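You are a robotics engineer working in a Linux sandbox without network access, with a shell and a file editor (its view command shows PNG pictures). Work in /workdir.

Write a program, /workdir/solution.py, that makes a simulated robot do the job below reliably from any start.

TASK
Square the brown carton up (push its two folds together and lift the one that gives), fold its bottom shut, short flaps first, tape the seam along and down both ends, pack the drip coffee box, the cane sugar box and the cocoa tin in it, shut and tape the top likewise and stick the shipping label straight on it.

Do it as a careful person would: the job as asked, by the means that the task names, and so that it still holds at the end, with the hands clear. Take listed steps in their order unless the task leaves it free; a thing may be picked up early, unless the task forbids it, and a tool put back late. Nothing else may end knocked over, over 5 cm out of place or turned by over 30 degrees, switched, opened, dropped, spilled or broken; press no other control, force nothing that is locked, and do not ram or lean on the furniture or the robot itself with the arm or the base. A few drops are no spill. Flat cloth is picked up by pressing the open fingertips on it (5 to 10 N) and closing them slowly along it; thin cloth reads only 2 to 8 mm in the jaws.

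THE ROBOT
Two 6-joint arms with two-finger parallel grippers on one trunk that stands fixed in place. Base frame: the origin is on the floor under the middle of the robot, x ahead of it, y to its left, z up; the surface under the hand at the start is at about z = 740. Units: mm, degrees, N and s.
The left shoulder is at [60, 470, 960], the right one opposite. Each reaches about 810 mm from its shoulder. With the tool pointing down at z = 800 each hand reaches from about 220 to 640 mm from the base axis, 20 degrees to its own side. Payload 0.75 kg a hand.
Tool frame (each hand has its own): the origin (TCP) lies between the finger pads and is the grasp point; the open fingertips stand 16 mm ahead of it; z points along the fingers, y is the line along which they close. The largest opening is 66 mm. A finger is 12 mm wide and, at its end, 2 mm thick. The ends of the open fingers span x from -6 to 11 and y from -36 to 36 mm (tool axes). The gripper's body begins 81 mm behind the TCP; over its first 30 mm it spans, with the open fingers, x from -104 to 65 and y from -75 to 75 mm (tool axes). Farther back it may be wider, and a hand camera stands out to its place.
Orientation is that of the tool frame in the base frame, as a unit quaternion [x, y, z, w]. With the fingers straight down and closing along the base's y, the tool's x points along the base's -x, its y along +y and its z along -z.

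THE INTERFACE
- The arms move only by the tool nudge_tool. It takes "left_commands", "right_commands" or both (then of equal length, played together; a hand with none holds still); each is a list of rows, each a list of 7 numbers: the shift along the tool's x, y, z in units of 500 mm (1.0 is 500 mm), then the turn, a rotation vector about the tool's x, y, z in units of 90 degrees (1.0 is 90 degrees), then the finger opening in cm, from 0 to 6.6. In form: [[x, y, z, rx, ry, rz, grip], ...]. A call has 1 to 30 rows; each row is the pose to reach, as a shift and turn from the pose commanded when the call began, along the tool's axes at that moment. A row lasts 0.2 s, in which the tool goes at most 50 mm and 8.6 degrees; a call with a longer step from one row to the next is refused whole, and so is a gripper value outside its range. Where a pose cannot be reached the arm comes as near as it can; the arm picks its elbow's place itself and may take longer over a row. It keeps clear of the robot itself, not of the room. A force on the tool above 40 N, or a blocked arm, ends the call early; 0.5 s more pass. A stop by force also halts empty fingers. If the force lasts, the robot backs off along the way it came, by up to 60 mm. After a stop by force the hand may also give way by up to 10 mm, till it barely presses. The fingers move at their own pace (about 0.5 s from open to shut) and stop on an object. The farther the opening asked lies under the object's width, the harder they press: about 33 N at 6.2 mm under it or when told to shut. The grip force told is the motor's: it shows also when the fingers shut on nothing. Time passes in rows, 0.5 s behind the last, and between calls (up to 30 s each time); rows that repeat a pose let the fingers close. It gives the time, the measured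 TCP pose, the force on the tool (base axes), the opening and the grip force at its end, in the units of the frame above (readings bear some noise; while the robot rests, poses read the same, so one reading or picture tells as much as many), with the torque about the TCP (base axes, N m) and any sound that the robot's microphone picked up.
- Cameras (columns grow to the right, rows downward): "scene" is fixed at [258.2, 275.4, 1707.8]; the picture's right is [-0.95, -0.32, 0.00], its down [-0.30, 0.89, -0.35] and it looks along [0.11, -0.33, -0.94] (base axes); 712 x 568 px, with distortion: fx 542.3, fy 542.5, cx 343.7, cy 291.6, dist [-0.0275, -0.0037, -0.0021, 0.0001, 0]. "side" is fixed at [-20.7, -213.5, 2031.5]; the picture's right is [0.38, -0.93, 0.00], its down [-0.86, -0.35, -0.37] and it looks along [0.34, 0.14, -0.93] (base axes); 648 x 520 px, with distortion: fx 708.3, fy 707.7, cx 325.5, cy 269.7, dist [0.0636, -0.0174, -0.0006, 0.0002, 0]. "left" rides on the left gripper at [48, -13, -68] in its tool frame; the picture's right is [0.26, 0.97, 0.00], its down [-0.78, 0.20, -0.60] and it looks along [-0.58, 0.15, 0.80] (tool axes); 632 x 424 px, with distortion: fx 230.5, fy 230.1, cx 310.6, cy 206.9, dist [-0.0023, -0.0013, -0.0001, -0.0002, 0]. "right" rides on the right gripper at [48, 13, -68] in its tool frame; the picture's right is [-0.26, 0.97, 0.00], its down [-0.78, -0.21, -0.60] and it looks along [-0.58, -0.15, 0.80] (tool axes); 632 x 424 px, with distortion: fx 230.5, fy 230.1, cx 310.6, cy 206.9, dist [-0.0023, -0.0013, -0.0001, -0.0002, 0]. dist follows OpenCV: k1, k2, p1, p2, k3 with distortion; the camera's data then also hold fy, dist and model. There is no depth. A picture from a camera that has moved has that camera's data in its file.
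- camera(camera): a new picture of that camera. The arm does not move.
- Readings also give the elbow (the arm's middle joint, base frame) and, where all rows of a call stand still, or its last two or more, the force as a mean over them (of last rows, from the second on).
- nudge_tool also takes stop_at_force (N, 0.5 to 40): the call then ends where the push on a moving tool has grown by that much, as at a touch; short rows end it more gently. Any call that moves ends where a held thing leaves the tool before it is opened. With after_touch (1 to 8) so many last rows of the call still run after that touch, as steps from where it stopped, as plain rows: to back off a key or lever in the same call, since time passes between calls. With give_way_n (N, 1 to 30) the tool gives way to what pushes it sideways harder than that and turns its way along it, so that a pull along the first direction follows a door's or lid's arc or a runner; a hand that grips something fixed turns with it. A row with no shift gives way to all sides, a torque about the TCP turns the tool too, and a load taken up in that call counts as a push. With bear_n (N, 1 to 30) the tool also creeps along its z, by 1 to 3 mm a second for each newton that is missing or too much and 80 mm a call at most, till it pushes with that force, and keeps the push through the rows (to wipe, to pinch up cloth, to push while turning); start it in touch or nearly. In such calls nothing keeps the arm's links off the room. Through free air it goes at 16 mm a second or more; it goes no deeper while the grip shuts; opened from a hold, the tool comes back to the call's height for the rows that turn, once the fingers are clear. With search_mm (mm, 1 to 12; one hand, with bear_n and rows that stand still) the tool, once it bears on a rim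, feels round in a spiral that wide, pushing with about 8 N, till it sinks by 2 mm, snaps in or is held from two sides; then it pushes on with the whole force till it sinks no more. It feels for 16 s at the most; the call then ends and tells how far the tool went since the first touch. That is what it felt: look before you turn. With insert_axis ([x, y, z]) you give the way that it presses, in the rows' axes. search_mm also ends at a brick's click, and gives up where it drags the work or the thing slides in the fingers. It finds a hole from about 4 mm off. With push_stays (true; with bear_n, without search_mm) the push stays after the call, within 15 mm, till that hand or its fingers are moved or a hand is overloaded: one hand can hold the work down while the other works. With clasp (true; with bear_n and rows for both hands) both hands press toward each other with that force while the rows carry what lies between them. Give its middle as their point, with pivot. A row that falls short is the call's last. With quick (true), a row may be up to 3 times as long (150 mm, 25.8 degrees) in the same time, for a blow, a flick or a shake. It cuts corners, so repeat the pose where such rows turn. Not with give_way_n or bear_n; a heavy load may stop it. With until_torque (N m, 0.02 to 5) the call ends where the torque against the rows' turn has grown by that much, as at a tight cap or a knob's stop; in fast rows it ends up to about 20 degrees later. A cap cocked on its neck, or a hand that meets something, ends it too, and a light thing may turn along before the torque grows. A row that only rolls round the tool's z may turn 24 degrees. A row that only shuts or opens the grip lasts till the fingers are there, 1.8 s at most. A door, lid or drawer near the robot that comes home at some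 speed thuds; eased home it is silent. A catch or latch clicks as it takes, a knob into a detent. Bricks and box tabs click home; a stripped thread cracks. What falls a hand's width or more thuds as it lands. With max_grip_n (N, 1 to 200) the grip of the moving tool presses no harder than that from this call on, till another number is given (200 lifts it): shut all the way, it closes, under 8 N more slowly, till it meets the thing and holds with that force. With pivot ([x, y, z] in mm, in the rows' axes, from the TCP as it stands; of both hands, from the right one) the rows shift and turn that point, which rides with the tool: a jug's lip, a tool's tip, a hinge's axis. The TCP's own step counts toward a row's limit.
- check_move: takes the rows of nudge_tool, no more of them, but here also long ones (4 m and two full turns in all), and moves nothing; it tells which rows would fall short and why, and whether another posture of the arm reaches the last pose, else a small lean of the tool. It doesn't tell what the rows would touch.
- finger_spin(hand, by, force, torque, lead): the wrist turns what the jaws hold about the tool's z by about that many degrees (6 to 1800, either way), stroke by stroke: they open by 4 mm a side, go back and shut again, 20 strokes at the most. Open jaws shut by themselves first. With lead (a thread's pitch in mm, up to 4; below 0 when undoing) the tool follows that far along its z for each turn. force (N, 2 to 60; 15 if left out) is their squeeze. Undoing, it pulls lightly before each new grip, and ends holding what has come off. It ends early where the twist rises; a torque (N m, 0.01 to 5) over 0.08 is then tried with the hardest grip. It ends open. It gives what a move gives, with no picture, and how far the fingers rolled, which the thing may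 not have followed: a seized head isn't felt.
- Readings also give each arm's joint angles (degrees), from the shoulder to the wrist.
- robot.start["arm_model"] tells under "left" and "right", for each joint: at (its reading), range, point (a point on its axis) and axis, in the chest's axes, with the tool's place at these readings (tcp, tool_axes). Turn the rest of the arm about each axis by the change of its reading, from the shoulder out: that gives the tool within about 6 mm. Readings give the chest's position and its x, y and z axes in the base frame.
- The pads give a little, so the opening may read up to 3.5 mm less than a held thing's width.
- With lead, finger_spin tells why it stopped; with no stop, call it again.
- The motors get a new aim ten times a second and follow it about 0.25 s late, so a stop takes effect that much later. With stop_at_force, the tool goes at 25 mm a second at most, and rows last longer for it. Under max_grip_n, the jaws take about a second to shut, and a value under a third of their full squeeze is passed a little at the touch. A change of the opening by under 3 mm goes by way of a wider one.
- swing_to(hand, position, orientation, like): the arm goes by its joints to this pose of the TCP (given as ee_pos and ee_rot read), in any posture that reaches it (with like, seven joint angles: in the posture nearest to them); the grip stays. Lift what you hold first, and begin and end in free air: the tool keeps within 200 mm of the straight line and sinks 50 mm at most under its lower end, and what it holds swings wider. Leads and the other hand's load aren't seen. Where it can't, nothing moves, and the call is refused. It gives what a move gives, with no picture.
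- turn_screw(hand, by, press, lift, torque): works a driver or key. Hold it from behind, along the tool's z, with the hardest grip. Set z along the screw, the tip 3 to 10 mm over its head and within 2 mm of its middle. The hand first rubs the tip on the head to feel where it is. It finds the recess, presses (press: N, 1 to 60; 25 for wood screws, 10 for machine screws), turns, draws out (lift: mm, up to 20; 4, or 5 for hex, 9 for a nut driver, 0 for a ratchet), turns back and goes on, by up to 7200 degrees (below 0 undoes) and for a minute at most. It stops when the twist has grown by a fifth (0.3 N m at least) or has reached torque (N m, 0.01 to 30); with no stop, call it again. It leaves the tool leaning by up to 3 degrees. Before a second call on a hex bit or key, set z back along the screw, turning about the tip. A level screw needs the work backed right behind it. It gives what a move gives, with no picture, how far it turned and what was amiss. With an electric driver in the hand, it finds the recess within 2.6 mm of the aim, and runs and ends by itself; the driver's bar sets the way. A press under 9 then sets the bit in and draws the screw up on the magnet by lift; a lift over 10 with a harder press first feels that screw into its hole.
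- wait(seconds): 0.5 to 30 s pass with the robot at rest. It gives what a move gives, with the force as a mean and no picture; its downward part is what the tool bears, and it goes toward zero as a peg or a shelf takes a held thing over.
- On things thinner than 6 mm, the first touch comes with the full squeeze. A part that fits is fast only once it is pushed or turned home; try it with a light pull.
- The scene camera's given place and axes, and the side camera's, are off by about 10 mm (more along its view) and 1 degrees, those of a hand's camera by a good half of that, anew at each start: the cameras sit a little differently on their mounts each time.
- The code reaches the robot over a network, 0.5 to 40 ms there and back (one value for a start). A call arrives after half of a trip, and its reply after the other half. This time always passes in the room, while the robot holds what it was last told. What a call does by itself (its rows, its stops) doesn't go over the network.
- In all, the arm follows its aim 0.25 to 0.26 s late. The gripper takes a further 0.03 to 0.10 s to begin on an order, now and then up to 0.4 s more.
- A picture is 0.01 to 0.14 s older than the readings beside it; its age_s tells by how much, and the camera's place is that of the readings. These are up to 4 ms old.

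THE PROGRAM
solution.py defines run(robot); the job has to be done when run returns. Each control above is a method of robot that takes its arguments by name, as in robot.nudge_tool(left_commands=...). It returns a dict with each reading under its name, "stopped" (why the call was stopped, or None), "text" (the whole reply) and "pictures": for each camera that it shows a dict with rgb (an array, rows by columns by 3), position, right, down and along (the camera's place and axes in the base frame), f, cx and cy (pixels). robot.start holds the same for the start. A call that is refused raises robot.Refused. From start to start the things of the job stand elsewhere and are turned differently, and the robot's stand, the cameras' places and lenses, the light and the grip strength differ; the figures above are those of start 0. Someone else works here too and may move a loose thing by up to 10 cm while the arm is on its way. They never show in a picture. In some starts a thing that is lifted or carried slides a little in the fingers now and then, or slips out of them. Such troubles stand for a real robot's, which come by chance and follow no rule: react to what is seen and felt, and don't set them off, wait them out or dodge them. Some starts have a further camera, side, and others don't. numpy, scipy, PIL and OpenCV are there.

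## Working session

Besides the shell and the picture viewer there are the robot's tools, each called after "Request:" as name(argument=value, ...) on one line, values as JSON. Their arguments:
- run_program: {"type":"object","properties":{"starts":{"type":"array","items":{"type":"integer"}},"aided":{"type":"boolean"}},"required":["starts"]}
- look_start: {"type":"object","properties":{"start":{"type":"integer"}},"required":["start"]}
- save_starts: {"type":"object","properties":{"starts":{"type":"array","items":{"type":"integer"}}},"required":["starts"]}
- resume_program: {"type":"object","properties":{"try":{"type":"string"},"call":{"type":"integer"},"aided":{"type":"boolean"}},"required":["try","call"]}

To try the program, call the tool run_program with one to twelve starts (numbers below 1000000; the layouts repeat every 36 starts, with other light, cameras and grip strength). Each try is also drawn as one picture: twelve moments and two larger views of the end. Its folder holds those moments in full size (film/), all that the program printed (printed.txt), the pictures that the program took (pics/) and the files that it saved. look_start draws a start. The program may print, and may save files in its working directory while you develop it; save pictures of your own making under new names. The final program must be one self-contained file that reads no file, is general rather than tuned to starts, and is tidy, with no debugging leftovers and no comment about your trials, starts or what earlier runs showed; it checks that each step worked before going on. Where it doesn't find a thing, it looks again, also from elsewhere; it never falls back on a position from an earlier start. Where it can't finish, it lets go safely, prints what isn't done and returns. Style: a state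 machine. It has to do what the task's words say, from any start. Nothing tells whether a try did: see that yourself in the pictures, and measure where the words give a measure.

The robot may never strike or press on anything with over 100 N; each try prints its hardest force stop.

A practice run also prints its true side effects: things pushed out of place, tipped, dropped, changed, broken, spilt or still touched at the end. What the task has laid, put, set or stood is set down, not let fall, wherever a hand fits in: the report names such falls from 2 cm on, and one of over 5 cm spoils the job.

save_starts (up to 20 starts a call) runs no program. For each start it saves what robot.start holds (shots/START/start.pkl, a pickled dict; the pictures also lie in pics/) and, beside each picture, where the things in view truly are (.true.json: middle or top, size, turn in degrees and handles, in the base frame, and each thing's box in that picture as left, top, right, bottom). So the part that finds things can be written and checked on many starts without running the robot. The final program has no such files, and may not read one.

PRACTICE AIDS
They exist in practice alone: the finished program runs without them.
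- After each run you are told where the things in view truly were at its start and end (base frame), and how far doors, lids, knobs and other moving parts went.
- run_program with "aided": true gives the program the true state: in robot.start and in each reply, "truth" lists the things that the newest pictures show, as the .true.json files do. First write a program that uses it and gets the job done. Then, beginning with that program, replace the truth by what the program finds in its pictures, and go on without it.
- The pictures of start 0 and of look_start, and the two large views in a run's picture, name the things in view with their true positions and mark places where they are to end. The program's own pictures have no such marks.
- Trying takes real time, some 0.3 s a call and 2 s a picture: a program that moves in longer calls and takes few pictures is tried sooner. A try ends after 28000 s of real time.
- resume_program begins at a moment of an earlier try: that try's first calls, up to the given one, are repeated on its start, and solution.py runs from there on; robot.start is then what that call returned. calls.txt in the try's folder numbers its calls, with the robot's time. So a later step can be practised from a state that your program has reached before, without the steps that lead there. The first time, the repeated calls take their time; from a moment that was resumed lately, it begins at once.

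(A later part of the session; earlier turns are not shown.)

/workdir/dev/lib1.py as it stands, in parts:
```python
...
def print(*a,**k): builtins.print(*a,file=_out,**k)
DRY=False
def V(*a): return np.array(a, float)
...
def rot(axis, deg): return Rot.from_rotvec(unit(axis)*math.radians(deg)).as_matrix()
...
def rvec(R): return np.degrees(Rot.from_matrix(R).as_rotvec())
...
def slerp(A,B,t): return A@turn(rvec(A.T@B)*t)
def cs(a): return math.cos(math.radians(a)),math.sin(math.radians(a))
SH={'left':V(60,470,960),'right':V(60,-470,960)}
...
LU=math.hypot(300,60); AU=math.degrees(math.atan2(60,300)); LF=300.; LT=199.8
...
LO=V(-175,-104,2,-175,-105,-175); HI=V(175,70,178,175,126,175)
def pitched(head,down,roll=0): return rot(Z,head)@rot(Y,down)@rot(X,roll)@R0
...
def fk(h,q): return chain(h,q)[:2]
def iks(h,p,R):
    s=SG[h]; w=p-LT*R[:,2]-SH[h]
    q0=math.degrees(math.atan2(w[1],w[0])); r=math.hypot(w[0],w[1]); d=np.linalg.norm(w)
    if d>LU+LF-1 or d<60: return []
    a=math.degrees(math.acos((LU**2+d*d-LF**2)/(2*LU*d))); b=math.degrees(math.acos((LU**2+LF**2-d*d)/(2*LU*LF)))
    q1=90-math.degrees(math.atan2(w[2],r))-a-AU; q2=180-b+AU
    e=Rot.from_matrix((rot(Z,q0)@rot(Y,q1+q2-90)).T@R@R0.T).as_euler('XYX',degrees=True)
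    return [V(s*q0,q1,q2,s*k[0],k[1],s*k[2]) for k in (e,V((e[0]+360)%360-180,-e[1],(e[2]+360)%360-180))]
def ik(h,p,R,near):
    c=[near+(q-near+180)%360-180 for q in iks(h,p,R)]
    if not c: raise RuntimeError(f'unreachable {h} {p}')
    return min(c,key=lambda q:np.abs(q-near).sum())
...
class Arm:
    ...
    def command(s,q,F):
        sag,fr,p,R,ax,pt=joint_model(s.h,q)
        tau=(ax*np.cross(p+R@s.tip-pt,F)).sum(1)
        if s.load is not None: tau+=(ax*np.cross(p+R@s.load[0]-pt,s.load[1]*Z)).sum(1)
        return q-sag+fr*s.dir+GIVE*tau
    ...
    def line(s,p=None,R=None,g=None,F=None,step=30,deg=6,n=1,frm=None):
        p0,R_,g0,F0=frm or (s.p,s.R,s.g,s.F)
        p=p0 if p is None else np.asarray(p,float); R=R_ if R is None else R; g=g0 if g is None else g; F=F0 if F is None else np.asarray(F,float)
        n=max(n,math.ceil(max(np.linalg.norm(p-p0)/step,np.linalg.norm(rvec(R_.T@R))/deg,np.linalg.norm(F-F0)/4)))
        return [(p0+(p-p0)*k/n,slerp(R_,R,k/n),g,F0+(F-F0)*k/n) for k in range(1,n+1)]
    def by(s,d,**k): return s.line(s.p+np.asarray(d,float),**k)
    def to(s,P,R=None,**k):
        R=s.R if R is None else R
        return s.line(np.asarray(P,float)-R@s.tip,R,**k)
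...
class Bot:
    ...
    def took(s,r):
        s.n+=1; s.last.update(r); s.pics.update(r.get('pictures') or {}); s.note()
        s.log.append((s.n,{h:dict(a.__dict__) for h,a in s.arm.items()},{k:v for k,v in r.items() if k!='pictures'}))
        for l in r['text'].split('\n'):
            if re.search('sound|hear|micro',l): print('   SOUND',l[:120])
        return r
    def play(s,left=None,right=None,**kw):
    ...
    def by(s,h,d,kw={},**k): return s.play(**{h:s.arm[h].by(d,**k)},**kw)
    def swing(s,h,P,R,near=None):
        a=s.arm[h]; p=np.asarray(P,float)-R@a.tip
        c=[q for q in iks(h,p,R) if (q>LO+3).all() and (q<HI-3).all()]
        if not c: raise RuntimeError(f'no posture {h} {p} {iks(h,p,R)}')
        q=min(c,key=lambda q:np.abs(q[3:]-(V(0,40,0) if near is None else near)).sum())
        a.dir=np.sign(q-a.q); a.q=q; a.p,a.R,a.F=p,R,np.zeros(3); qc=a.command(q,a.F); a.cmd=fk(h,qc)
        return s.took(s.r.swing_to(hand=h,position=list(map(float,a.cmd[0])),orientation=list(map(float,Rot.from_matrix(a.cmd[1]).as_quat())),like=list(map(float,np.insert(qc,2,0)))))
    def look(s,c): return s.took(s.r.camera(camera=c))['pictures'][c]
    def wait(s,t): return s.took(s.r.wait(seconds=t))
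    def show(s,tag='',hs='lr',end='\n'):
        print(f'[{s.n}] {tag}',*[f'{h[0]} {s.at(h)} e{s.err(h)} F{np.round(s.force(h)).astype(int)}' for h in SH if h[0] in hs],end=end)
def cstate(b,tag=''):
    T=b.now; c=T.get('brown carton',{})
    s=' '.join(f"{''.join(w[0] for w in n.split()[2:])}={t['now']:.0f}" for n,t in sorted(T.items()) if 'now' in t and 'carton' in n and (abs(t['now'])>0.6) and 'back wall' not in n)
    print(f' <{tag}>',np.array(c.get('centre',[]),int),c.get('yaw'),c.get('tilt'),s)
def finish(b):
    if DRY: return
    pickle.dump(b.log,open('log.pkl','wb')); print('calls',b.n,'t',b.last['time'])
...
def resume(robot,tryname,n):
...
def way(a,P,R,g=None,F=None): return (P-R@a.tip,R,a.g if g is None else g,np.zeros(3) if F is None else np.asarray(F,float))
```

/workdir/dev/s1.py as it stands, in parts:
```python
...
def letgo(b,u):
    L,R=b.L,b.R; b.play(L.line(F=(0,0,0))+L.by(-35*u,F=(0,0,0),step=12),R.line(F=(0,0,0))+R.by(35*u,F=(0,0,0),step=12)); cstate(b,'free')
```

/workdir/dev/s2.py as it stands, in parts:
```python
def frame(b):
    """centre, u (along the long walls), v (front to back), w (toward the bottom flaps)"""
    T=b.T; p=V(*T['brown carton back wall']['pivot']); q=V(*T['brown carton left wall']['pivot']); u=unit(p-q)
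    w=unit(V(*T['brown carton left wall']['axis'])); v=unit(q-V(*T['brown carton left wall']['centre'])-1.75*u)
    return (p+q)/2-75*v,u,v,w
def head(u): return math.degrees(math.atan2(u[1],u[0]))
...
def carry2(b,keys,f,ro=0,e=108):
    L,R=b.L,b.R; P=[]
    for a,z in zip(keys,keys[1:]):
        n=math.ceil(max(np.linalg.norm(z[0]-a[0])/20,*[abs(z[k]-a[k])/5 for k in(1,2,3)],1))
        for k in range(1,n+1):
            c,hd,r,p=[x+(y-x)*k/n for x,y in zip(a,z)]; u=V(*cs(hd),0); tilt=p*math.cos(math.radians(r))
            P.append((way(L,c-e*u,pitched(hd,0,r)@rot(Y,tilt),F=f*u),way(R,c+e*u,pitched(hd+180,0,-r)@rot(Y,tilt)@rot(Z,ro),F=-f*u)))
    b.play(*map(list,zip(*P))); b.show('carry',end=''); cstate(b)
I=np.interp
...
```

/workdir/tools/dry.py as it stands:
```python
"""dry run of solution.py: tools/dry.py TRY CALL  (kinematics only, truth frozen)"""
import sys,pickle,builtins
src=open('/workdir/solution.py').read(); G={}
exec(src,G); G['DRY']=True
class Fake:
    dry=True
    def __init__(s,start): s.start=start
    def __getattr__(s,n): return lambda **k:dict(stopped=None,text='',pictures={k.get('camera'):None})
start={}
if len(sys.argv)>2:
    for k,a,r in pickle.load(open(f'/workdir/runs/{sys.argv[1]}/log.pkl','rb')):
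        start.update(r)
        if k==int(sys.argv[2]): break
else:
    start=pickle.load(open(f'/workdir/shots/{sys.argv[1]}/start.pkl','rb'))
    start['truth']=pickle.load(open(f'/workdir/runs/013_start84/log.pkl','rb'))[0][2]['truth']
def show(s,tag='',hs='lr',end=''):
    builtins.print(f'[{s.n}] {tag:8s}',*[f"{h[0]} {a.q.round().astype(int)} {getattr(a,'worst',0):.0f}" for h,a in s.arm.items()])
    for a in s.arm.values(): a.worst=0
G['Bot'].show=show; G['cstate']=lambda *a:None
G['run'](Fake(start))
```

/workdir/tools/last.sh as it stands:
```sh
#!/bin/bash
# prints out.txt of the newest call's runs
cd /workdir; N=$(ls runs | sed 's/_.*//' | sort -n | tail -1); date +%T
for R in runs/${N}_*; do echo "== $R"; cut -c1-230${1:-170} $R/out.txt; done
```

View /workdir/view/a.png

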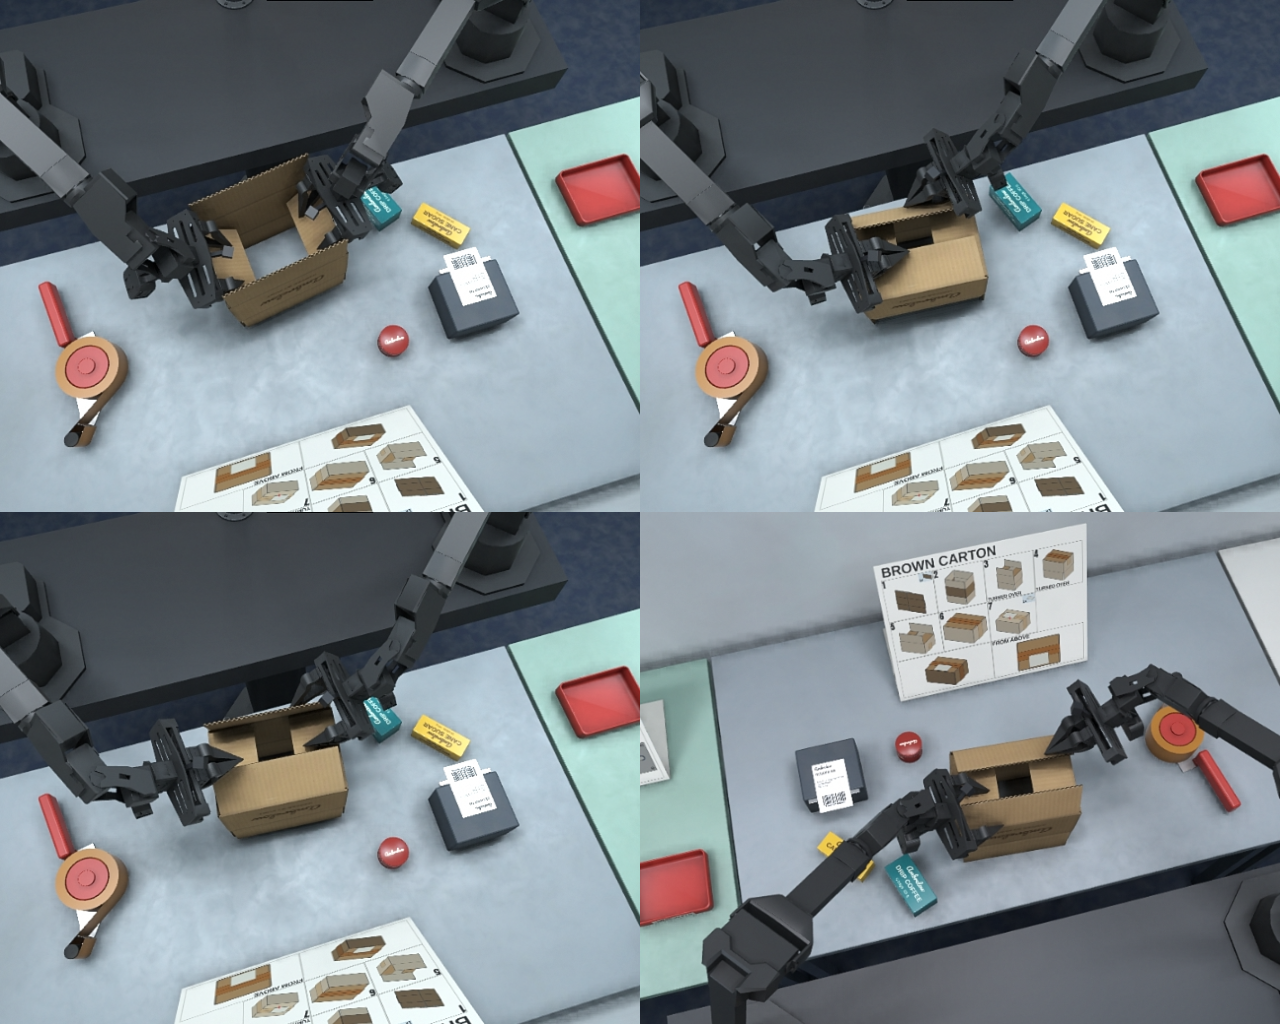

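```bash
cd /workdir && cat > dev/s3.py <<'E'
def fold(b,c,n,half,zh,r,heads,pitch,ths,f,off=lambda t:0,roll=180):
    """rows for both tips on the outer faces of a flap pair; n points from the middle to the right hand's flap"""
    out=[]
    for th in ths:
        co,si=cs(th); row=[]
        for a,sg,h in((b.L,-1,heads[0]),(b.R,1,heads[1])):
            m=sg*n*co+Z*si; P=c*V(1,1,0)+sg*n*(half-r*si)+Z*(zh+r*co)+m*(3+off(th))
            row.append(way(a,P,pitched(h(th),pitch(th),roll),0,-f(th)*m))
        out.append(row)
    return list(map(list,zip(*out)))
def hop(b,first,up=60):
    """swing both hands to above their first waypoints, then down"""
    for a,w in zip((b.L,b.R),first):
        if w is None: continue
        a.g=w[2]; b.swing(a.h,w[0]+w[1]@a.tip+up*Z,w[1],getattr(a,'near',None))
    b.play(*[w and a.line(*w,step=20) for a,w in zip((b.L,b.R),first)])
def shortflaps(b,c,u,zh,top=152,r=48):
    L,R=b.L,b.R; L.tip=R.tip=V(-3,0,16); hd=head(u)
    A=dict(heads=(lambda t:hd,lambda t:hd+180-I(t,[60,130],[20,5])),pitch=lambda t:I(t,[0,90,150],[28,45,73]))
    F=lambda ths,f,off=lambda t:0:fold(b,c,u,106.7,zh,r,ths=ths,f=f,off=off,**A)
    hop(b,[x[0] for x in F([0],lambda t:0,lambda t:35)],10)
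    b.play(*[a.line(*x[0],step=12) for a,x in zip((L,R),F([0],lambda t:0,lambda t:3))]); b.show('at',end=''); cstate(b)
    ths=np.linspace(5,top,20)
    for i in range(0,20,5): b.play(*F(ths[i:i+5],lambda t:min(5,t/15))); b.show('%.0f'%ths[i+4],end=''); cstate(b)
    b.wait(10); cstate(b,'held')
    b.play(*F(np.arange(top-10,79,-10),lambda t:0)); b.play(L.by(70*Z-30*u),R.by(70*Z+30*u)); cstate(b,'free')
def longflaps(b,c,u,zh,r=56,press=10):
    L,R=b.L,b.R; L.tip=R.tip=V(-3,0,16); hd=head(u); v=np.cross(Z,u); top=c*V(1,1,0)+zh*Z
    A=dict(heads=(lambda t:hd-I(t,[30,90],[55,25]),lambda t:hd+90+I(t,[30,90],[0,15])),pitch=lambda t:I(t,[0,90],[25,40]))
    F=lambda ths,f,off=lambda t:0:fold(b,c,-v,76.7,zh,r,ths=ths,f=f,off=off,**A)
    first=[x[0] for x in F([0],lambda t:0,lambda t:30)]
    b.play(*[a.line(w[0]+45*Z,*w[1:]) for a,w in zip((L,R),first)]);b.play(*[a.line(*w) for a,w in zip((L,R),first)])
    b.play(*[a.line(*x[0],step=12) for a,x in zip((L,R),F([0],lambda t:0,lambda t:3))]); b.show('at',end=''); cstate(b)
    ths=np.arange(7.5,91,7.5)
    for i in range(0,len(ths),3): b.play(*F(ths[i:i+3],lambda t:min(5,t/8))); b.show('%.0f'%ths[i+2],end=''); cstate(b)
    b.play(L.line(F=-6*Z),R.line(F=-8*Z)); b.wait(3); cstate(b)
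    L.tip=V(0,0,16)
    b.play(L.to(top+v*45+Z*75-u*10,F=(0,0,0))); cstate(b,'left off')
    b.play(L.to(top+v*25+Z*75-u*65,pitched(hd,38,180),g=66)); b.play(L.to(top+v*25+Z*45-u*65,step=12)); b.play(L.to(top+Z*5-u*65,step=8)); b.play(L.line(F=-press*Z)); b.show('hold',end=''); cstate(b)
    b.play(right=R.by(50*Z-40*v,F=(0,0,0))); b.show('hold',end=''); cstate(b)
E
cat > dev/e10.py <<'E'
def run(robot):
    b=resume(robot,'013_start84',25)
    try:
        c2=V(395,-65,866.5); H=-58
        k=[(V(416,-72,915),-85,-45,0),(c2+45*Z,H,-90,0),(c2-1*Z,H,-90,0)]
        for i in range(2): carry2(b,k[i:i+2],15)
        letgo(b,V(*cs(H),0)); b.look('side'); b.look('scene'); b.wait(.5)
        c,u,v,w=frame(b)
        if DRY: c,u=c2,V(*cs(H),0)
        print(c,head(u),head(v)-90); hd=(head(u)+head(v)-90)/2 if not DRY else H; u=V(*cs(hd),0)
        b.play(b.L.by(-30*u+60*Z),b.R.by(30*u+60*Z))
        shortflaps(b,c,u,913); b.look('side'); b.wait(.5)
        if not DRY: c,u,v,w=frame(b); u=V(*cs((head(u)+head(v)-90)/2),0)
        longflaps(b,c,u,917); b.look('side'); b.look('scene'); b.wait(.5); print(b.L.q,b.R.q)
    finally: finish(b)
E
cat dev/lib1.py dev/s1.py dev/s2.py dev/s3.py dev/e10.py > solution.py; python3 tools/dry.py 013_start84 25 2>&1 | tail -n 32
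```

```text
LIMIT left [ 57.9  29.5 129.5 179.9  69.  -90. ]
[26] carry    l [ 58  29 130 180  69 -90] 382 r [ 14  54  71  80 104 -37] 525
LIMIT left [ 57.9  32.6 128.9 179.9  71.5 -90. ]
LIMIT left [ 57.9  35.6 128.1 179.9  73.8 -90. ]
LIMIT left [ 57.9  38.7 127.2 179.9  75.9 -90. ]
[27] carry    l [ 58  39 127 180  76 -90] 322 r [ 14  61  69  79 104 -41] 532
LIMIT left [ 57.9  38.7 127.2 179.9  75.9 -90. ]
LIMIT left [ 57.9  38.7 127.2 179.9  75.9 -90. ]
LIMIT left [ 57.9  38.7 127.2 179.9  75.9 -90. ]
LIMIT left [ 57.9  38.7 127.2 179.9  75.9 -90. ]
LIMIT left [ 57.9  38.3 129.1 179.9  77.4 -90. ]
LIMIT left [ 57.9  37.9 130.9 179.9  78.8 -90. ]
LIMIT left [ 57.9  37.6 132.7 179.9  80.3 -90. ]
LIMIT left [ 57.9  37.3 134.5 179.9  81.8 -90. ]
[395.  -65.  866.5] -58.00000000000001 -85.87391480993766
LIMIT left [ 57.9  32.4 137.8 179.9  80.2 -90. ]
LIMIT left [ 57.9  27.3 140.9 179.9  78.2 -90. ]
LIMIT left [ 57.9  21.9 143.7 179.9  75.5 -90. ]
Traceback (most recent call last):
  File "/workdir/tools/dry.py", line 21, in <module>
    G['run'](Fake(start))
    ~~~~~~~~^^^^^^^^^^^^^
  File "<string>", line 317, in run
  File "<string>", line 286, in shortflaps
  File "<string>", line 280, in hop
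  File "<string>", line 122, in swing
RuntimeError: no posture left [311.6  68.5 981.2] [array([ 57.9,   0.2, 127.8, 179.4,  10. ,   0.5]), array([  57.9,    0.2,  127.8,   -0.6,  -10. , -179.5])]
```

```bash
cd /workdir && sed -i 's/H=-58/H=-66/' dev/e10.py && python3 - <<'E'
s=open('dev/s3.py').read()
s=s.replace("off=lambda t:0,roll=180):","off=lambda t:0,roll=(0,180)):").replace("pitch(th),roll)","pitch(th),roll[sg>0])")
s=s.replace("hd+90+I(t,[30,90],[0,15])),pitch","hd+90+I(t,[30,90],[10,20])),roll=(0,0),pitch").replace("pitched(hd,38,180),g=66","pitched(hd,38,0),g=66")
s=s.replace("    b.play(*[a.line(w[0]+45*Z,*w[1:]) for a,w in zip((L,R),first)]);b.play(*[a.line(*w) for a,w in zip((L,R),first)])\n","    hop(b,first,40)\n")
s=s.replace("hd-I(t,[30,90],[55,25])","hd-I(t,[30,90],[45,20])")
open('dev/s3.py','w').write(s)
E
cat dev/lib1.py dev/s1.py dev/s2.py dev/s3.py dev/e10.py > solution.py; python3 tools/dry.py 013_start84 25 2>&1 | tail -n 32
```

```text
[26] carry    l [ 50  30 128 162  69 -84] 386 r [ 13  48  86  82  98 -44] 482
[27] carry    l [ 50  39 126 163  76 -86] 328 r [ 13  54  84  82  97 -48] 489
[395.  -65.  866.5] -66.0 -85.87391480993766
[36] at       l [ 51   8 121 -54 -17  45] 347 r [ 16  19 103  71  66  65] 497
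[37] 36       l [  52   13  111 -101  -11   93] 393 r [ 22  18 101  65  60  73] 428
[38] 75       l [  54   19  102 -142  -15  135] 426 r [27 21 98 56 57 79] 441
[39] 113      l [  55   25   92 -167  -31  160] 463 r [31 26 89 38 61 88] 471
LIMIT left [  55.4   30.2   81.5 -175.3  -49.   166.9]
LIMIT left [  55.5   31.    80.2 -176.1  -52.1  167.6]
[40] 152      l [  56   31   80 -176  -52  168] 500 r [35 29 84 18 64 99] 489
Traceback (most recent call last):
  File "/workdir/tools/dry.py", line 21, in <module>
    G['run'](Fake(start))
    ~~~~~~~~^^^^^^^^^^^^^
  File "<string>", line 319, in run
  File "<string>", line 297, in longflaps
  File "<string>", line 280, in hop
  File "<string>", line 122, in swing
RuntimeError: no posture left [ 500.9   -5.7 1017. ] []
```

```bash
cd /workdir && cat > dev/plan.py <<'E'
HAND=np.array([[0,0,16],[0,36,16],[0,-36,16],[0,75,-90],[0,-75,-90],[-104,0,-100],[65,0,-85],[0,0,-200]],float)
def dense(path,deg=8,mm=40):
    out=[path[0][:2]]
    for a,e in zip(path,path[1:]):
        n=math.ceil(max(np.linalg.norm(e[0]-a[0])/mm,np.linalg.norm(rvec(a[1].T@e[1]))/deg,1e-3))
        out+=[(a[0]+(e[0]-a[0])*k/n,slerp(a[1],e[1],k/n)) for k in range(1,n+1)]
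    return out
def room(h,path,q):
    """least distance (degrees, or 2 mm of reach) from a limit along a path begun in posture q"""
    m=30.
    for p,R in dense(path):
        d=LU+LF-np.linalg.norm(p-LT*R[:,2]-SH[h])
        if d<2: return -100+d
        n=ik(h,p,R,q); m=min(m,d/2,(n-LO).min(),(HI-n).min(),45-abs(n-q).max()); q=n
    return m
def posture(h,paths,now=None):
    """the path and the first posture with the most room; earlier paths are preferred"""
    best=(-999,paths[0],None)
    for i,path in enumerate(paths):
        for q in iks(h,*path[0][:2]):
            m=min(room(h,path,q),14)-i*.5-(0 if now is None else abs(q-now).max()/200)
            if m>best[0]: best=(m,path,q)
    if best[0]<0: print('NO ROOM',h,best[0],best[2])
    if best[2] is None: raise RuntimeError(f'out of reach {h} {paths[0][0][0]}')
    return best[1],best[2]
def clear(b,h,q0,q1):
    for t in np.linspace(0,1,25)[1:-1]:
        p,R=fk(h,q0+(q1-q0)*t); P=p+HAND@R.T
        if P[:,2].min()<min(845,fk(h,q0)[0][2]-30,fk(h,q1)[0][2]-30): return False
        for c,hd,size,top in getattr(b,'things',[]):
            Q=(P-c)@rot(Z,hd)
            if ((abs(Q[:,0])<size[0]+12)&(abs(Q[:,1])<size[1]+12)&(P[:,2]<top+12)).any(): return False
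    return True
def joints(b,h,q):
    a=b.arm[h]; a.dir=np.sign(q-a.q); a.q=q; a.p,a.R=fk(h,q); a.F=np.zeros(3); qc=a.command(q,a.F); a.cmd=fk(h,qc)
    return b.took(b.r.swing_to(hand=h,position=list(map(float,a.cmd[0])),orientation=list(map(float,Rot.from_matrix(a.cmd[1]).as_quat())),like=list(map(float,np.insert(qc,2,0)))))
def travel(b,h,q):
    a=b.arm[h]
    if not (abs(q-a.q).max()<70 and clear(b,h,a.q,q)):
        up=lambda w:np.r_[25,-12,88,w[3:]]
        for via in ([np.r_[up(q)[:3],(q+a.q)[3:]/2]],[up(a.q),up(q)]):
            s=[a.q,*via,q]
            if all(clear(b,h,x,y) for x,y in zip(s,s[1:])): break
        else: print('NOT CLEAR',h)
        for x in via: joints(b,h,x)
    joints(b,h,q)
def enter(b,left=None,right=None):
    """choose among the paths offered for each hand, and bring the hand to its beginning"""
    out=[]
    for h,paths in(('left',left),('right',right)):
        if paths is None: continue
        path,q=posture(h,paths,b.arm[h].q); travel(b,h,q); out.append(path)
    return out
E
cat > dev/s3.py <<'E'
def arc(a,c,n,half,zh,r,heading,pitch,roll,ths,f=0,off=0):
    """waypoints of a tip on the outer face of the flap that lies toward n from the middle c"""
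    out=[]
    for th,f,off in np.broadcast(ths,f,off):
        co,si=cs(th); m=n*co+Z*si; P=c*V(1,1,0)+n*(half-r*si)+Z*(zh+r*co)+m*(3+off)
        out.append(way(a,P,pitched(heading(th,P),pitch(th),roll),0,-f*m))
    return out
def raised(w,d): return (w[0]+d,*w[1:])
def inplane(h): return lambda t,P:head(P-SH[h])
def trace(b,l,r,i,j): return b.play(b.L.line(*l[i],step=15)+l[i+1:j],b.R.line(*r[i],step=15)+r[i+1:j])
def shortflaps(b,c,u,zh,top=152,r=48):
    L,R=b.L,b.R; L.tip=R.tip=V(0,0,16); hd=head(u); pitch=lambda t:I(t,[0,90,150],[28,45,75])
    ths=np.r_[0,0,np.linspace(5,top,20),np.arange(top-10,79,-10)]; f=np.minimum(5,ths/15)*(np.arange(len(ths))<22); off=np.r_[35,3,ths[2:]*0]
    l,r=enter(b,[arc(L,c,-u,106.7,zh,r,inplane('left'),pitch,0,ths,f,off)],[arc(R,c,u,106.7,zh,r,lambda t,P:hd+180-I(t,[60,130],[20,5]),pitch,180,ths,f,off)])
    trace(b,l,r,0,1); trace(b,l,r,1,2); b.show('at',end=''); cstate(b)
    for i in range(2,22,5): trace(b,l,r,i,i+5); b.show('%.0f'%ths[i+4],end=''); cstate(b)
    b.wait(10); cstate(b,'held')
    trace(b,l,r,22,99); b.play(L.by(80*Z-40*u),R.by(80*Z+40*u)); cstate(b,'free')
def longflaps(b,c,u,zh,r=56,press=10):
    L,R=b.L,b.R; L.tip=R.tip=V(0,0,16); hd=head(u); v=np.cross(Z,u); top=c*V(1,1,0)+zh*Z; pitch=lambda t:I(t,[0,90],[25,40])
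    ths=np.r_[0,0,np.arange(7.5,91,7.5)]; f=np.minimum(5,ths/8); off=np.r_[30,3,ths[2:]*0]
    l=[arc(L,c,v,76.7,zh,r,lambda t,P:hd-I(t,[30,90],[o,20]),pitch,0,ths,f,off) for o in(55,45,35)]
    r=[arc(R,c,-v,76.7,zh,r,lambda t,P:hd+90+I(t,[30,90],[15,25]),pitch,0,ths,f,off)]
    l,r=enter(b,*[[[raised(p[0],35*Z)]+p for p in x] for x in(l,r)])
    trace(b,l,r,1,2); trace(b,l,r,2,3); b.show('at',end=''); cstate(b)
    for i in range(3,15,3): trace(b,l,r,i,i+3); b.show('%.0f'%ths[i+1],end=''); cstate(b)
    b.play(L.line(F=-6*Z),R.line(F=-8*Z)); b.wait(3); cstate(b)
    b.play(L.to(top+v*45+Z*75-u*10,F=(0,0,0))); cstate(b,'left off')
    b.play(L.to(top+v*25+Z*75-u*65,pitched(hd-12,45,0),g=66)); b.play(L.to(top+v*25+Z*45-u*65,step=12)); b.play(L.to(top+Z*5-u*65,step=8)); b.play(L.line(F=-press*Z)); b.show('hold',end=''); cstate(b)
    b.play(right=R.by(50*Z-40*v,F=(0,0,0))); b.show('hold',end=''); cstate(b)
def clasp_path(b,keys,f,e=108,flip=(0,0)):
    """keys: (centre, heading, roll, pitch)"""
    P=[]
    for a,z in zip(keys,keys[1:]):
        n=math.ceil(max(np.linalg.norm(z[0]-a[0])/20,*[abs(z[k]-a[k])/5 for k in(1,2,3)],1))
        for k in range(len(P)>0,n+1):
            c,hd,r,p=[x+(y-x)*k/n for x,y in zip(a,z)]; u=V(*cs(hd),0); tilt=p*math.cos(math.radians(r))
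            P.append([way(A,c-s*e*u,pitched(hd+90-90*s,0,s*r)@rot(Y,tilt)@rot(Z,fl),66,s*f*u) for A,s,fl in((b.L,1,flip[0]),(b.R,-1,flip[1]))])
    return list(map(list,zip(*P)))
def turnover(b,keys,f=15):
    L,R=b.L,b.R; L.tip=R.tip=V(0,0,16); u0=V(*cs(keys[0][1]),0); u1=V(*cs(keys[-1][1]),0); c=[[],[]]
    for fl in(0,180):
        for k,(p,s) in enumerate(zip(clasp_path(b,keys,f,flip=(fl,fl)),(-1,1))):
            free=lambda w,d:(w[0]+d,w[1],66,np.zeros(3))
            c[k].append([free(p[0],s*45*u0+50*Z),free(p[0],s*42*u0),free(p[0],0),*p,free(p[-1],0),free(p[-1],s*35*u1),free(p[-1],s*60*u1+60*Z)])
    l,r=enter(b,*c); n=len(l)
    for i in range(4): trace(b,l,r,i,i+1)
    b.show('clasp',end=''); cstate(b)
    for i in range(4,n-3,10): trace(b,l,r,i,min(i+10,n-3)); b.show('carry',end=''); cstate(b)
    for i in range(n-3,n): trace(b,l,r,i,i+1)
    cstate(b,'free')
def pose(b,c,H):
    if DRY: return c,V(*cs(H),0)
    b.look('scene'); b.wait(.5); c,u,v,w=frame(b); v=v*np.sign(np.cross(u,v)[2]); hd=(head(u)+head(v)-90)/2; print(c,head(u),head(v)-90)
    return c,V(*cs(hd),0)
E
cat > dev/e10.py <<'E'
def run(robot):
    b=resume(robot,'013_start84',20)
    try:
        c,u,v,w=frame(b); hd=head(u); b.things=[(c,hd,(125,127),895)]
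        b.play(b.L.by(-30*u+60*Z),b.R.by(30*u+60*Z))
        c2=V(390,-55,866.5); H=-56
        turnover(b,[(c,hd,0,30),(c+95*Z,hd,0,0),((c+c2)/2*V(1,1,0)+915*Z,(hd+H)/2,-45,0),(c2+45*Z,H,-90,0),(c2-Z,H,-90,0)])
        c,u=pose(b,c2,H); b.things=[(c,head(u),(108,78),993)]
        shortflaps(b,c,u,913); b.look('side')
        c,u=pose(b,c2,H)
        longflaps(b,c,u,917); b.look('side'); b.look('scene'); b.wait(.5); print(b.L.q,b.R.q)
    finally: finish(b)
E
sed -n 17,21p runs/013_start84/calls.txt; cat > tools/mk.sh <<'E'
cd /workdir; cat dev/lib1.py dev/s1.py dev/s2.py dev/plan.py dev/s3.py "$@" > solution.py
E
chmod +x tools/mk.sh; tools/mk.sh dev/e10.py; python3 tools/dry.py 013_start84 20 2>&1 | tail -n 32
```

```text
17 24.9 s nudge_tool
18 26.5 s nudge_tool
19 28.0 s nudge_tool
20 29.6 s wait
21 30.7 s nudge_tool
[28] clasp    l [ 35  41  98 -85 -44  50] 441 r [  15   35  110   81   59 -139] 396
[29] carry    l [ 35  36 113 -50 -69  44] 436 r [  11   40  103   92   89 -123] 424
[30] carry    l [ 51  29 129 -13 -69  75] 375 r [ 14  51  79  82 100 -60] 503
[31] carry    l [ 60  38 129   4 -78  89] 311 r [ 16  62  65  79 104 -39] 540
NOT CLEAR left
NOT CLEAR right
[42] at       l [ 58   5 125   0 -12   0] 333 r [17 28 89 66 75 67] 554
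[43] 36       l [ 58  10 114   0   1   0] 380 r [23 25 90 60 69 73] 470
[44] 75       l [ 58  17 105   0  11   0] 415 r [27 27 88 53 66 77] 476
[45] 113      l [58 23 94  0 30  0] 455 r [32 32 79 36 69 83] 502
[46] 152      l [58 30 81  0 54  0] 498 r [37 34 75 16 70 92] 516
[56] at       l [ 33  39  68  70  63 -98] 548 r [ 59  -5 137  29 -19 -24] 515
[57] 22       l [ 37  37  70  66  60 -94] 530 r [ 57  -1 130  35 -12 -31] 309
[58] 45       l [ 40  33  77  64  50 -90] 527 r [ 54   2 125  21  -5 -19] 331
[59] 68       l [ 45  30  84  61  37 -82] 502 r [ 51   6 121 -72  -4  69] 349
[60] 90       l [ 49  29  87  52  26 -67] 485 r [  49   10  118 -105   -8   99] 361
[67] hold     l [ 54  18 103  33  18 -42] 492 r [  49   10  118 -105   -8   99] 361
[68] hold     l [ 54  18 103  33  18 -42] 0 r [  51   -2  122 -147  -11  142] 353
[ 54.3  17.6 103.1  33.   17.8 -41.5] [  50.9   -1.8  122.5 -147.   -11.4  142.2]
```

```bash
cd /workdir && python3 - <<'E'
s=open('dev/s3.py').read()
s=s.replace("lambda t,P:hd+90+I(t,[30,90],[15,25])","inplane('right')")
open('dev/s3.py','w').write(s)
s=open('dev/plan.py').read()
s=s.replace("fk(h,q1)[0][2]-30): return False","fk(h,q1)[0][2]-30): b.why=('low',t,P[P[:,2].argmin()]); return False").replace(".any(): return False",".any(): b.why=('thing',t,P[0]); return False").replace("print('NOT CLEAR',h)","print('NOT CLEAR',h,b.why,a.q,q)")
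open('dev/plan.py','w').write(s)
E
tools/mk.sh dev/e10.py; python3 tools/dry.py 013_start84 20 2>&1 | grep -A1 NOT
```

```text
NOT CLEAR left ('thing', np.float64(0.16666666666666666), array([ 358. ,   78.2, 1024.7])) [ 60.8  21.5 144.8   5.  -76.4  88.8] [ 58.4  -0.1 131.4  -0.  -13.3  -0. ]
NOT CLEAR right ('thing', np.float64(0.875), array([ 460.7, -165.5, 1002.1])) [ 10.1  58.7  59.   78.4 111.  -29.8] [13.6 29.4 86.2 64.2 78.7 66.9]
[42] at       l [ 58   5 125   0 -12   0] 333 r [17 28 89 66 75 67] 554
```

```bash
cd /workdir && python3 - <<'E'
s=open('dev/s3.py').read()
s=s.replace("free(p[-1],s*60*u1+60*Z)","free(p[-1],s*45*u1+200*Z)")
s=s.replace("    l,r=enter(b,[arc(L,c,-u,106.7,zh,r,inplane('left'),pitch,0,ths,f,off)],[arc(R,c,u,106.7,zh,r,lambda t,P:hd+180-I(t,[60,130],[20,5]),pitch,180,ths,f,off)])\n","    l,r=arc(L,c,-u,106.7,zh,r,inplane('left'),pitch,0,ths,f,off),arc(R,c,u,106.7,zh,r,lambda t,P:hd+180-I(t,[60,130],[25,5]),pitch,180,ths,f,off)\n    enter(b,[[raised(l[0],70*Z)]+l],[[raised(r[0],70*Z)]+r])\n")
open('dev/s3.py','w').write(s)
E
tools/mk.sh dev/e10.py; python3 tools/dry.py 013_start84 20 2>&1 | grep -A1 'NO\|LIM\|Err'
```

```text
(no output)
```

Request:
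resume_program(try="013_start84", call=20, aided=true)

```text
start 84: the program ran to its end; ended at 118 s after 53 calls; force stops 0; side effects: none; picture: runs/020_start84/film.png
truly, at the start (base frame, mm): drip coffee box middle [317.0, 152.0, 761.0], turned -160.0 degrees; brown carton inside top [388.0, -47.0, 818.0], turned -90.0 degrees; cane sugar box middle [403.0, 263.0, 755.0], turned -139.0 degrees; cocoa tin middle [599.0, 94.0, 760.0], turned 92.0 degrees; shipping label middle [531.0, 258.0, 815.0], turned -90.0 degrees; brown carton back bottom flap middle [344.0, -197.0, 751.0], turned to 0.0 degrees (shut 90.0, open 0.0); brown carton front bottom flap middle [344.0, -47.0, 742.0], turned to 0.0 degrees (shut 90.0, open 0.0); brown carton left bottom flap middle [348.0, -17.0, 748.0], turned to 0.0 degrees (shut 90.0, open 0.0); brown carton back wall middle [433.0, -197.0, 751.0], turned to 178.0 degrees (shut 90.0, open 0.0); brown carton left wall middle [433.0, -17.0, 748.0], turned to 2.0 degrees (shut 90.0, open 0.0); brown carton back top flap middle [522.0, -197.0, 751.0], turned to 0.0 degrees (shut 90.0, open 0.0); brown carton front top flap middle [522.0, -47.0, 742.0], turned to 0.0 degrees (shut 90.0, open 0.0); brown carton left top flap middle [518.0, -17.0, 748.0], turned to 0.0 degrees (shut 90.0, open 0.0); label feeder middle [564.0, 258.0, 777.0], turned -90.0 degrees; red tape gun middle [457.0, -458.0, 769.0], turned 10.0 degrees
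truly, at the end (base frame, mm): brown carton middle [352.0, 9.0, 742.0], turned -60.0 degrees; drip coffee box middle [317.0, 152.0, 761.0], turned -160.0 degrees; brown carton inside top [314.0, -13.0, 818.0], turned -60.0 degrees; cane sugar box middle [403.0, 263.0, 755.0], turned -139.0 degrees; cocoa tin middle [599.0, 94.0, 760.0], turned 92.0 degrees; shipping label middle [531.0, 258.0, 815.0], turned -90.0 degrees; brown carton back bottom flap middle [317.0, -106.0, 870.0], turned to 1.4 degrees (shut 90.0, open 0.0); brown carton back wall middle [393.0, -61.0, 871.0], turned to 123.1 degrees (shut 90.0, open 0.0); brown carton left bottom flap middle [246.0, 23.0, 808.0], turned to 0.0 degrees (shut 90.0, open 0.0); brown carton left wall middle [319.0, 66.0, 808.0], turned to 56.9 degrees (shut 90.0, open 0.0); brown carton back top flap middle [470.0, -17.0, 870.0], turned to 1.6 degrees (shut 90.0, open 0.0); brown carton front bottom flap middle [275.0, -36.0, 742.0], turned to 0.9 degrees (shut 90.0, open 0.0); brown carton right bottom flap middle [353.0, -161.0, 805.0], turned to -0.0 degrees (shut 90.0, open 0.0); brown carton left top flap middle [392.0, 109.0, 808.0], turned to 0.0 degrees (shut 90.0, open 0.0); brown carton right wall middle [427.0, -118.0, 806.0], turned to 56.9 degrees (shut 90.0, open 0.0); brown carton front top flap middle [429.0, 54.0, 743.0], turned to 1.3 degrees (shut 90.0, open 0.0)
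truly, parts that move: brown carton back bottom flap turns from 90 (shut) to 0 (open) degrees: 0 at the start, 0 to 1.5 on the way, 1.4 at the end; brown carton front bottom flap turns from 90 (shut) to 0 (open) degrees: 0 at the start, 0 to 1.3 on the way, 0.9 at the end; brown carton left bottom flap turns from 90 (shut) to 0 (open) degrees: 0 at the start, 0 to 0 on the way, 0 at the end; brown carton back wall turns from 90 (shut) to 0 (open) degrees: 178 at the start, 45 to 178 on the way, 123.1 at the end; brown carton left wall turns from 90 (shut) to 0 (open) degrees: 2 at the start, 2 to 135 on the way, 56.9 at the end; brown carton back top flap turns from 90 (shut) to 0 (open) degrees: 0 at the start, 0 to 2.3 on the way, 1.6 at the end; brown carton front top flap turns from 90 (shut) to 0 (open) degrees: 0 at the start, 0 to 1.9 on the way, 1.3 at the end; brown carton left top flap turns from 90 (shut) to 0 (open) degrees: 0 at the start, 0 to 0 on the way, 0 at the end
```

```bash
cd /workdir && tools/last.sh
```

```text
17:42:33
== runs/020_start84
[28] clasp l [431.4  39.8 817.6] e[3.4 2.4 1.3] F[-2 22  3] r [ 438.8 -181.8  817.1] e[ 3.6 -3.2  0.8] F[  0 -21   3] <> [] None None lw=77
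[29] carry l [381.8  19.7 917.5] e[-23.6 -19.9   4.6] F[ 2  1 -4] r [ 419.6 -150.   912.8] e[-19.7  23.8  -0.1] F[-1 -4  2] <> [] None None fbf=1 lw=127
[30] carry l [345.9  29.5 921.8] e[-4.5 -8.4  8.7] F[ 2 -2 -4] r [ 420.2 -124.6  911.4] e[-27.8  30.2  -1.6] F[-4 -3  2] <> [] None None fbf=1 lw=130
[31] carry l [331.1  28.5 878. ] e[ 1.5 -6.  12.5] F[-3  6  4] r [ 419.5 -110.4  867.3] e[-30.9  34.2   1.8] F[-3 -5  5] <> [] None None fbf=1 lw=135
 <free> [] None None fbf=1 lw=72
[363.8 -57.  815.2] -62.08850106283549 -151.3370678960202
NO ROOM right -48.84371813036436 [ 44.3 -27.4 141.4  40.2   5.4 138. ]
LIMIT right [ 47.2 -13.6 146.3 176.1  14.7   3.3]
LIMIT right [ 48.4 -11.8 144.5 180.4  14.7  -0.3]
[42] at l [395.7  51.2 961. ] e[-0.5  0.2 -0. ] F[-2  3  0] r [ 333.6 -164.9  963. ] e[ 2.3 -0.   2. ] F[-3 -1  0] <> [354 -38 742] -62.0 0 lw=72 rw=72
LIMIT right [ 49.2 -10.8 142.7 183.4  13.   -2.9]
LIMIT right [ 49.8  -9.9 140.7 187.2  10.5  -6.3]
LIMIT right [ 50.4  -8.8 138.8 192.4   8.3 -11.2]
LIMIT right [ 50.9  -7.6 136.9 200.1   6.3 -18.6]
LIMIT right [ 51.3  -6.3 135.2 212.2   4.7 -30.3]
[43] 36 l [393.4  43.9 961.2] e[ 6.3 23.3  7.6] F[-2  4  0] r [ 333.8 -164.4  964. ] e[ -6.7 -29.9  10.4] F[-2 -2  1] <> [354 -38 742] -62.0 0 lw=72 rw=72
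LIMIT right [ 51.7  -5.  133.5 231.7   3.5 -49.6]
LIMIT right [ 52.   -3.7 132.  259.8   3.  -77.5]
LIMIT right [  52.3   -2.4  130.6  287.7    3.3 -105.2]
LIMIT right [  51.4   -1.1  129.4  340.3    2.5 -159.6]
LIMIT right [  50.3    0.1  128.4  383.5    4.  -204.9]
[44] 75 l [390.   25.1 927.8] e[ 8.6 23.5 -0.8] F[-3  4  0] r [ 341.  -146.6  933.8] e[ -5.2 -31.    5.2] F[-3 -2  1] <> [354 -38 742] -62.0 0 lw=72 rw=72
LIMIT right [  49.3    1.3  127.3  397.8    6.3 -221.3]
LIMIT right [  48.4    2.5  126.4  403.1    8.8 -228.8]
LIMIT right [  47.7    3.9  123.7  392.5   14.  -220.4]
LIMIT right [  47.1    5.4  121.   386.8   19.1 -216.9]
LIMIT right [  46.8    6.9  118.4  382.8   24.1 -215.1]
[45] 113 l [398.7  28.1 899.3] e[17.3 26.3  2.5] F[-3  2  2] r [ 343.9 -146.5  901. ] e[ -2.2 -30.7   4.3] F[-3 -3  0] <> [354 -38 743] -62.0 2 ftf=2 lw=72 rw=72
LIMIT right [  46.5    8.5  115.9  379.5   29.  -214.1]
LIMIT right [  46.4   10.   113.4  376.6   33.7 -213.5]
LIMIT right [  46.8   11.4  111.2  372.8   37.7 -210.2]
LIMIT right [  47.3   12.7  109.2  369.5   41.8 -207.2]
LIMIT right [  47.5   13.5  108.   367.5   44.6 -205.5]
[46] 152 l [413.6  51.  878.6] e[26.3 29.9  6.6] F[-4  3  2] r [ 342.9 -165.5  877.5] e[  2.6 -30.5   5.4] F[-2 -4  1] <> [353   9 743] -60.0 1 bbf=2 btf=2 ftf=1 lw=58 rw=58
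 <held> [353   9 743] -60.0 1 bbf=1 btf=2 ftf=1 lw=57 rw=57
LIMIT right [  47.3   12.9  108.9  368.9   42.6 -206.7]
LIMIT right [  47.1   12.3  109.8  370.4   40.6 -208. ]
LIMIT right [  46.5   10.6  112.5  375.1   35.4 -212.4]
LIMIT right [  46.5    8.7  115.5  379.1   29.6 -214. ]
LIMIT right [  46.8    6.7  118.9  383.4   23.3 -215.3]
LIMIT right [  47.4    4.7  122.3  389.2   16.8 -218.2]
LIMIT right [  48.2    2.8  125.7  399.6   10.1 -225.9]
LIMIT right [  49.4    1.3  127.4  397.4    6.2 -220.8]
LIMIT right [  48.3   -4.1  127.6  384.3   11.1 -208.2]
LIMIT right [  47.1   -9.1  127.1  379.3   16.5 -203.6]
LIMIT right [  45.9  -13.6  126.1  376.9   22.2 -201.7]
 <free> [352   9 742] -60.0 0 bbf=1 btf=2 ftf=1 lw=57 rw=57
[372.4 -25.2 806.7] -59.645251712098855 29.544511685247855
[58] at l [392.8  54.3 973.7] e[-1.1 -0.3  0.7] F[-2  5  0] r [ 349.9 -106.2  972.7] e[-1.  -1.1 -0.3] F[-3 -1  0] <> [352   9 742] -60.0 0 bbf=1 btf=2 ftf=1 lw=57 rw=57
[59] 22 l [380.6  26.1 968.4] e[-6.9 -4.7 -1.4] F[-2  3  1] r [354.7 -79.6 969.1] e[-2.7  1.7 -0.7] F[-3 -4  0] <> [352   9 742] -60.0 0 bbf=1 btf=2 ftf=1 lw=57 rw=57
[60] 45 l [371.9   6.6 951.3] e[-10.8  -6.1  -7.4] F[-1  4  1] r [357.7 -61.6 951.9] e[-4.6  1.5 -6.8] F[-2 -3  0] <> [352   9 742] -60.0 0 bbf=1 btf=2 ftf=1 lw=57 rw=57
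[61] 68 l [372.6  -1.2 930.4] e[ -6.6  -1.2 -10.8] F[-2  4  0] r [362.3 -51.7 930.3] e[ -3.3  -1.2 -10.9] F[-2 -3 -1] <> [352   9 742] -60.0 0 bbf=1 btf=2 ftf=1 lw=57 rw=57
[62] 90 l [376.2  -0.4 906.5] e[ -1.6   4.9 -13.5] F[-2  4  2] r [359.8 -46.8 906.8] e[ -7.3  -1.5 -13.2] F[-3 -3  1] <> [352   9 742] -60.0 0 bbf=1 btf=2 ftf=1 lw=57 rw=57
 <> [352   9 742] -60.0 0 bbf=1 btf=2 fbf=1 lw=57 rw=57
 <left off> [352   9 742] -60.0 0 bbf=1 btf=2 fbf=1 lw=57 rw=57
[69] hold l [307.3  -6.7 905.7] e[ -2.4   1.6 -16.3] F[ 1 -1  2] r [359.1 -47.9 900.8] e[ -8.   -2.7 -19.2] F[-1 -2  1] <> [352   9 742] -60.0 0 bbf=1 btf=2 fbf=1 lw=57 rw=57
[70] hold l [307.2  -6.8 905.4] e[ -2.5   1.6 -16.6] F[0 0 2] r [356.7 -83.3 969.2] e[ 0.1  0.5 -0.8] F[ 2  4 -1] <> [352   9 742] -60.0 0 bbf=1 btf=2 fbf=1 ftf=1 lw=57 rw=57
[ 74.5  20.6  98.3 126.7 -40.5 -96.8] [ 51.6   0.5 119.7  11.2  10.  -12.7]
calls 73 t 117.7
```

```bash
cd /workdir && python3 - <<'E'
s=open('dev/s3.py').read()
s=s.replace("e=108,flip=(0,0)):","e=108,cross=45):")
s=s.replace("; tilt=p*math.cos(math.radians(r))","")
s=s.replace("pitched(hd+90-90*s,0,s*r)@rot(Y,tilt)@rot(Z,fl),66,s*f*u) for A,s,fl in((b.L,1,flip[0]),(b.R,-1,flip[1]))])","pitched(hd+90-90*s,0,s*r+cross)@rot(Y,p*1.414*cs(s*r+cross)[0]),66,s*f*u) for A,s in((b.L,1),(b.R,-1))])")
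a=s.index("    for fl in(0,180):"); e=s.index("    for i in range(4): trace")
s=s[:a]+"""    free=lambda w,d:(w[0]+d,w[1],66,np.zeros(3)); best=-1e9
    for cross in(45,-45):
        c=[[[free(p[0],s*45*u0+70*Z),free(p[0],s*42*u0),free(p[0],0),*p,free(p[-1],0),free(p[-1],s*35*u1),free(p[-1],s*45*u1+200*Z)]] for p,s in zip(clasp_path(b,keys,f,cross=cross),(-1,1))]
        m=min(max([room(h,p[0],q) for q in iks(h,*p[0][0][:2])]+[-999]) for h,p in zip(SH,c)); print('cross',cross,m)
        if m>best: best,paths=m,c
    l,r=enter(b,*paths); n=len(l)
"""+s[e:]
s=s.replace("    b.look('scene'); b.wait(.5); c,u,v,w=frame(b);","    b.look('scene'); b.wait(.5); b.look('side'); b.wait(.5); c,u,v,w=frame(b); assert abs(w[2])>.95;")
open('dev/s3.py','w').write(s)
E
sed -i 's/turnover(b,\[(c,hd,0,30),(c+95\*Z,hd,0,0)/turnover(b,[(c+10*Z,hd,0,30),(c+105*Z,hd,0,10)/; s/(c2+45\*Z,H,-90,0),(c2-Z,H,-90,0)/(c2+50*Z,H,-90,5),(c2-Z,H,-90,10)/' dev/e10.py; tools/mk.sh dev/e10.py; python3 tools/dry.py 013_start84 20 2>&1 | head -9
```

```text
cross 45 13.988665287267565
cross -45 -12.742785116537092
[28] clasp    l [ 41  37 112 -35 -43 -31] 424 r [ 13  47  89  68  83 -88] 473
[29] carry    l [ 37  30 117 -47 -60   4] 403 r [ 11  41  99  88  90 -69] 467
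[30] carry    l [ 52  26 130 -13 -63  35] 361 r [ 14  50  79  81  99 -10] 503
[31] carry    l [ 55  33 130  -9 -66  48] 307 r [15 54 77 77 94  3] 520
[38] at       l [ 58   5 125   0 -12   0] 333 r [18 25 94 68 70 67] 538
[39] 36       l [ 58  10 114   0   1   0] 380 r [23 23 94 62 64 74] 454
[40] 75       l [ 58  17 105   0  11   0] 415 r [27 25 91 54 63 78] 466
```

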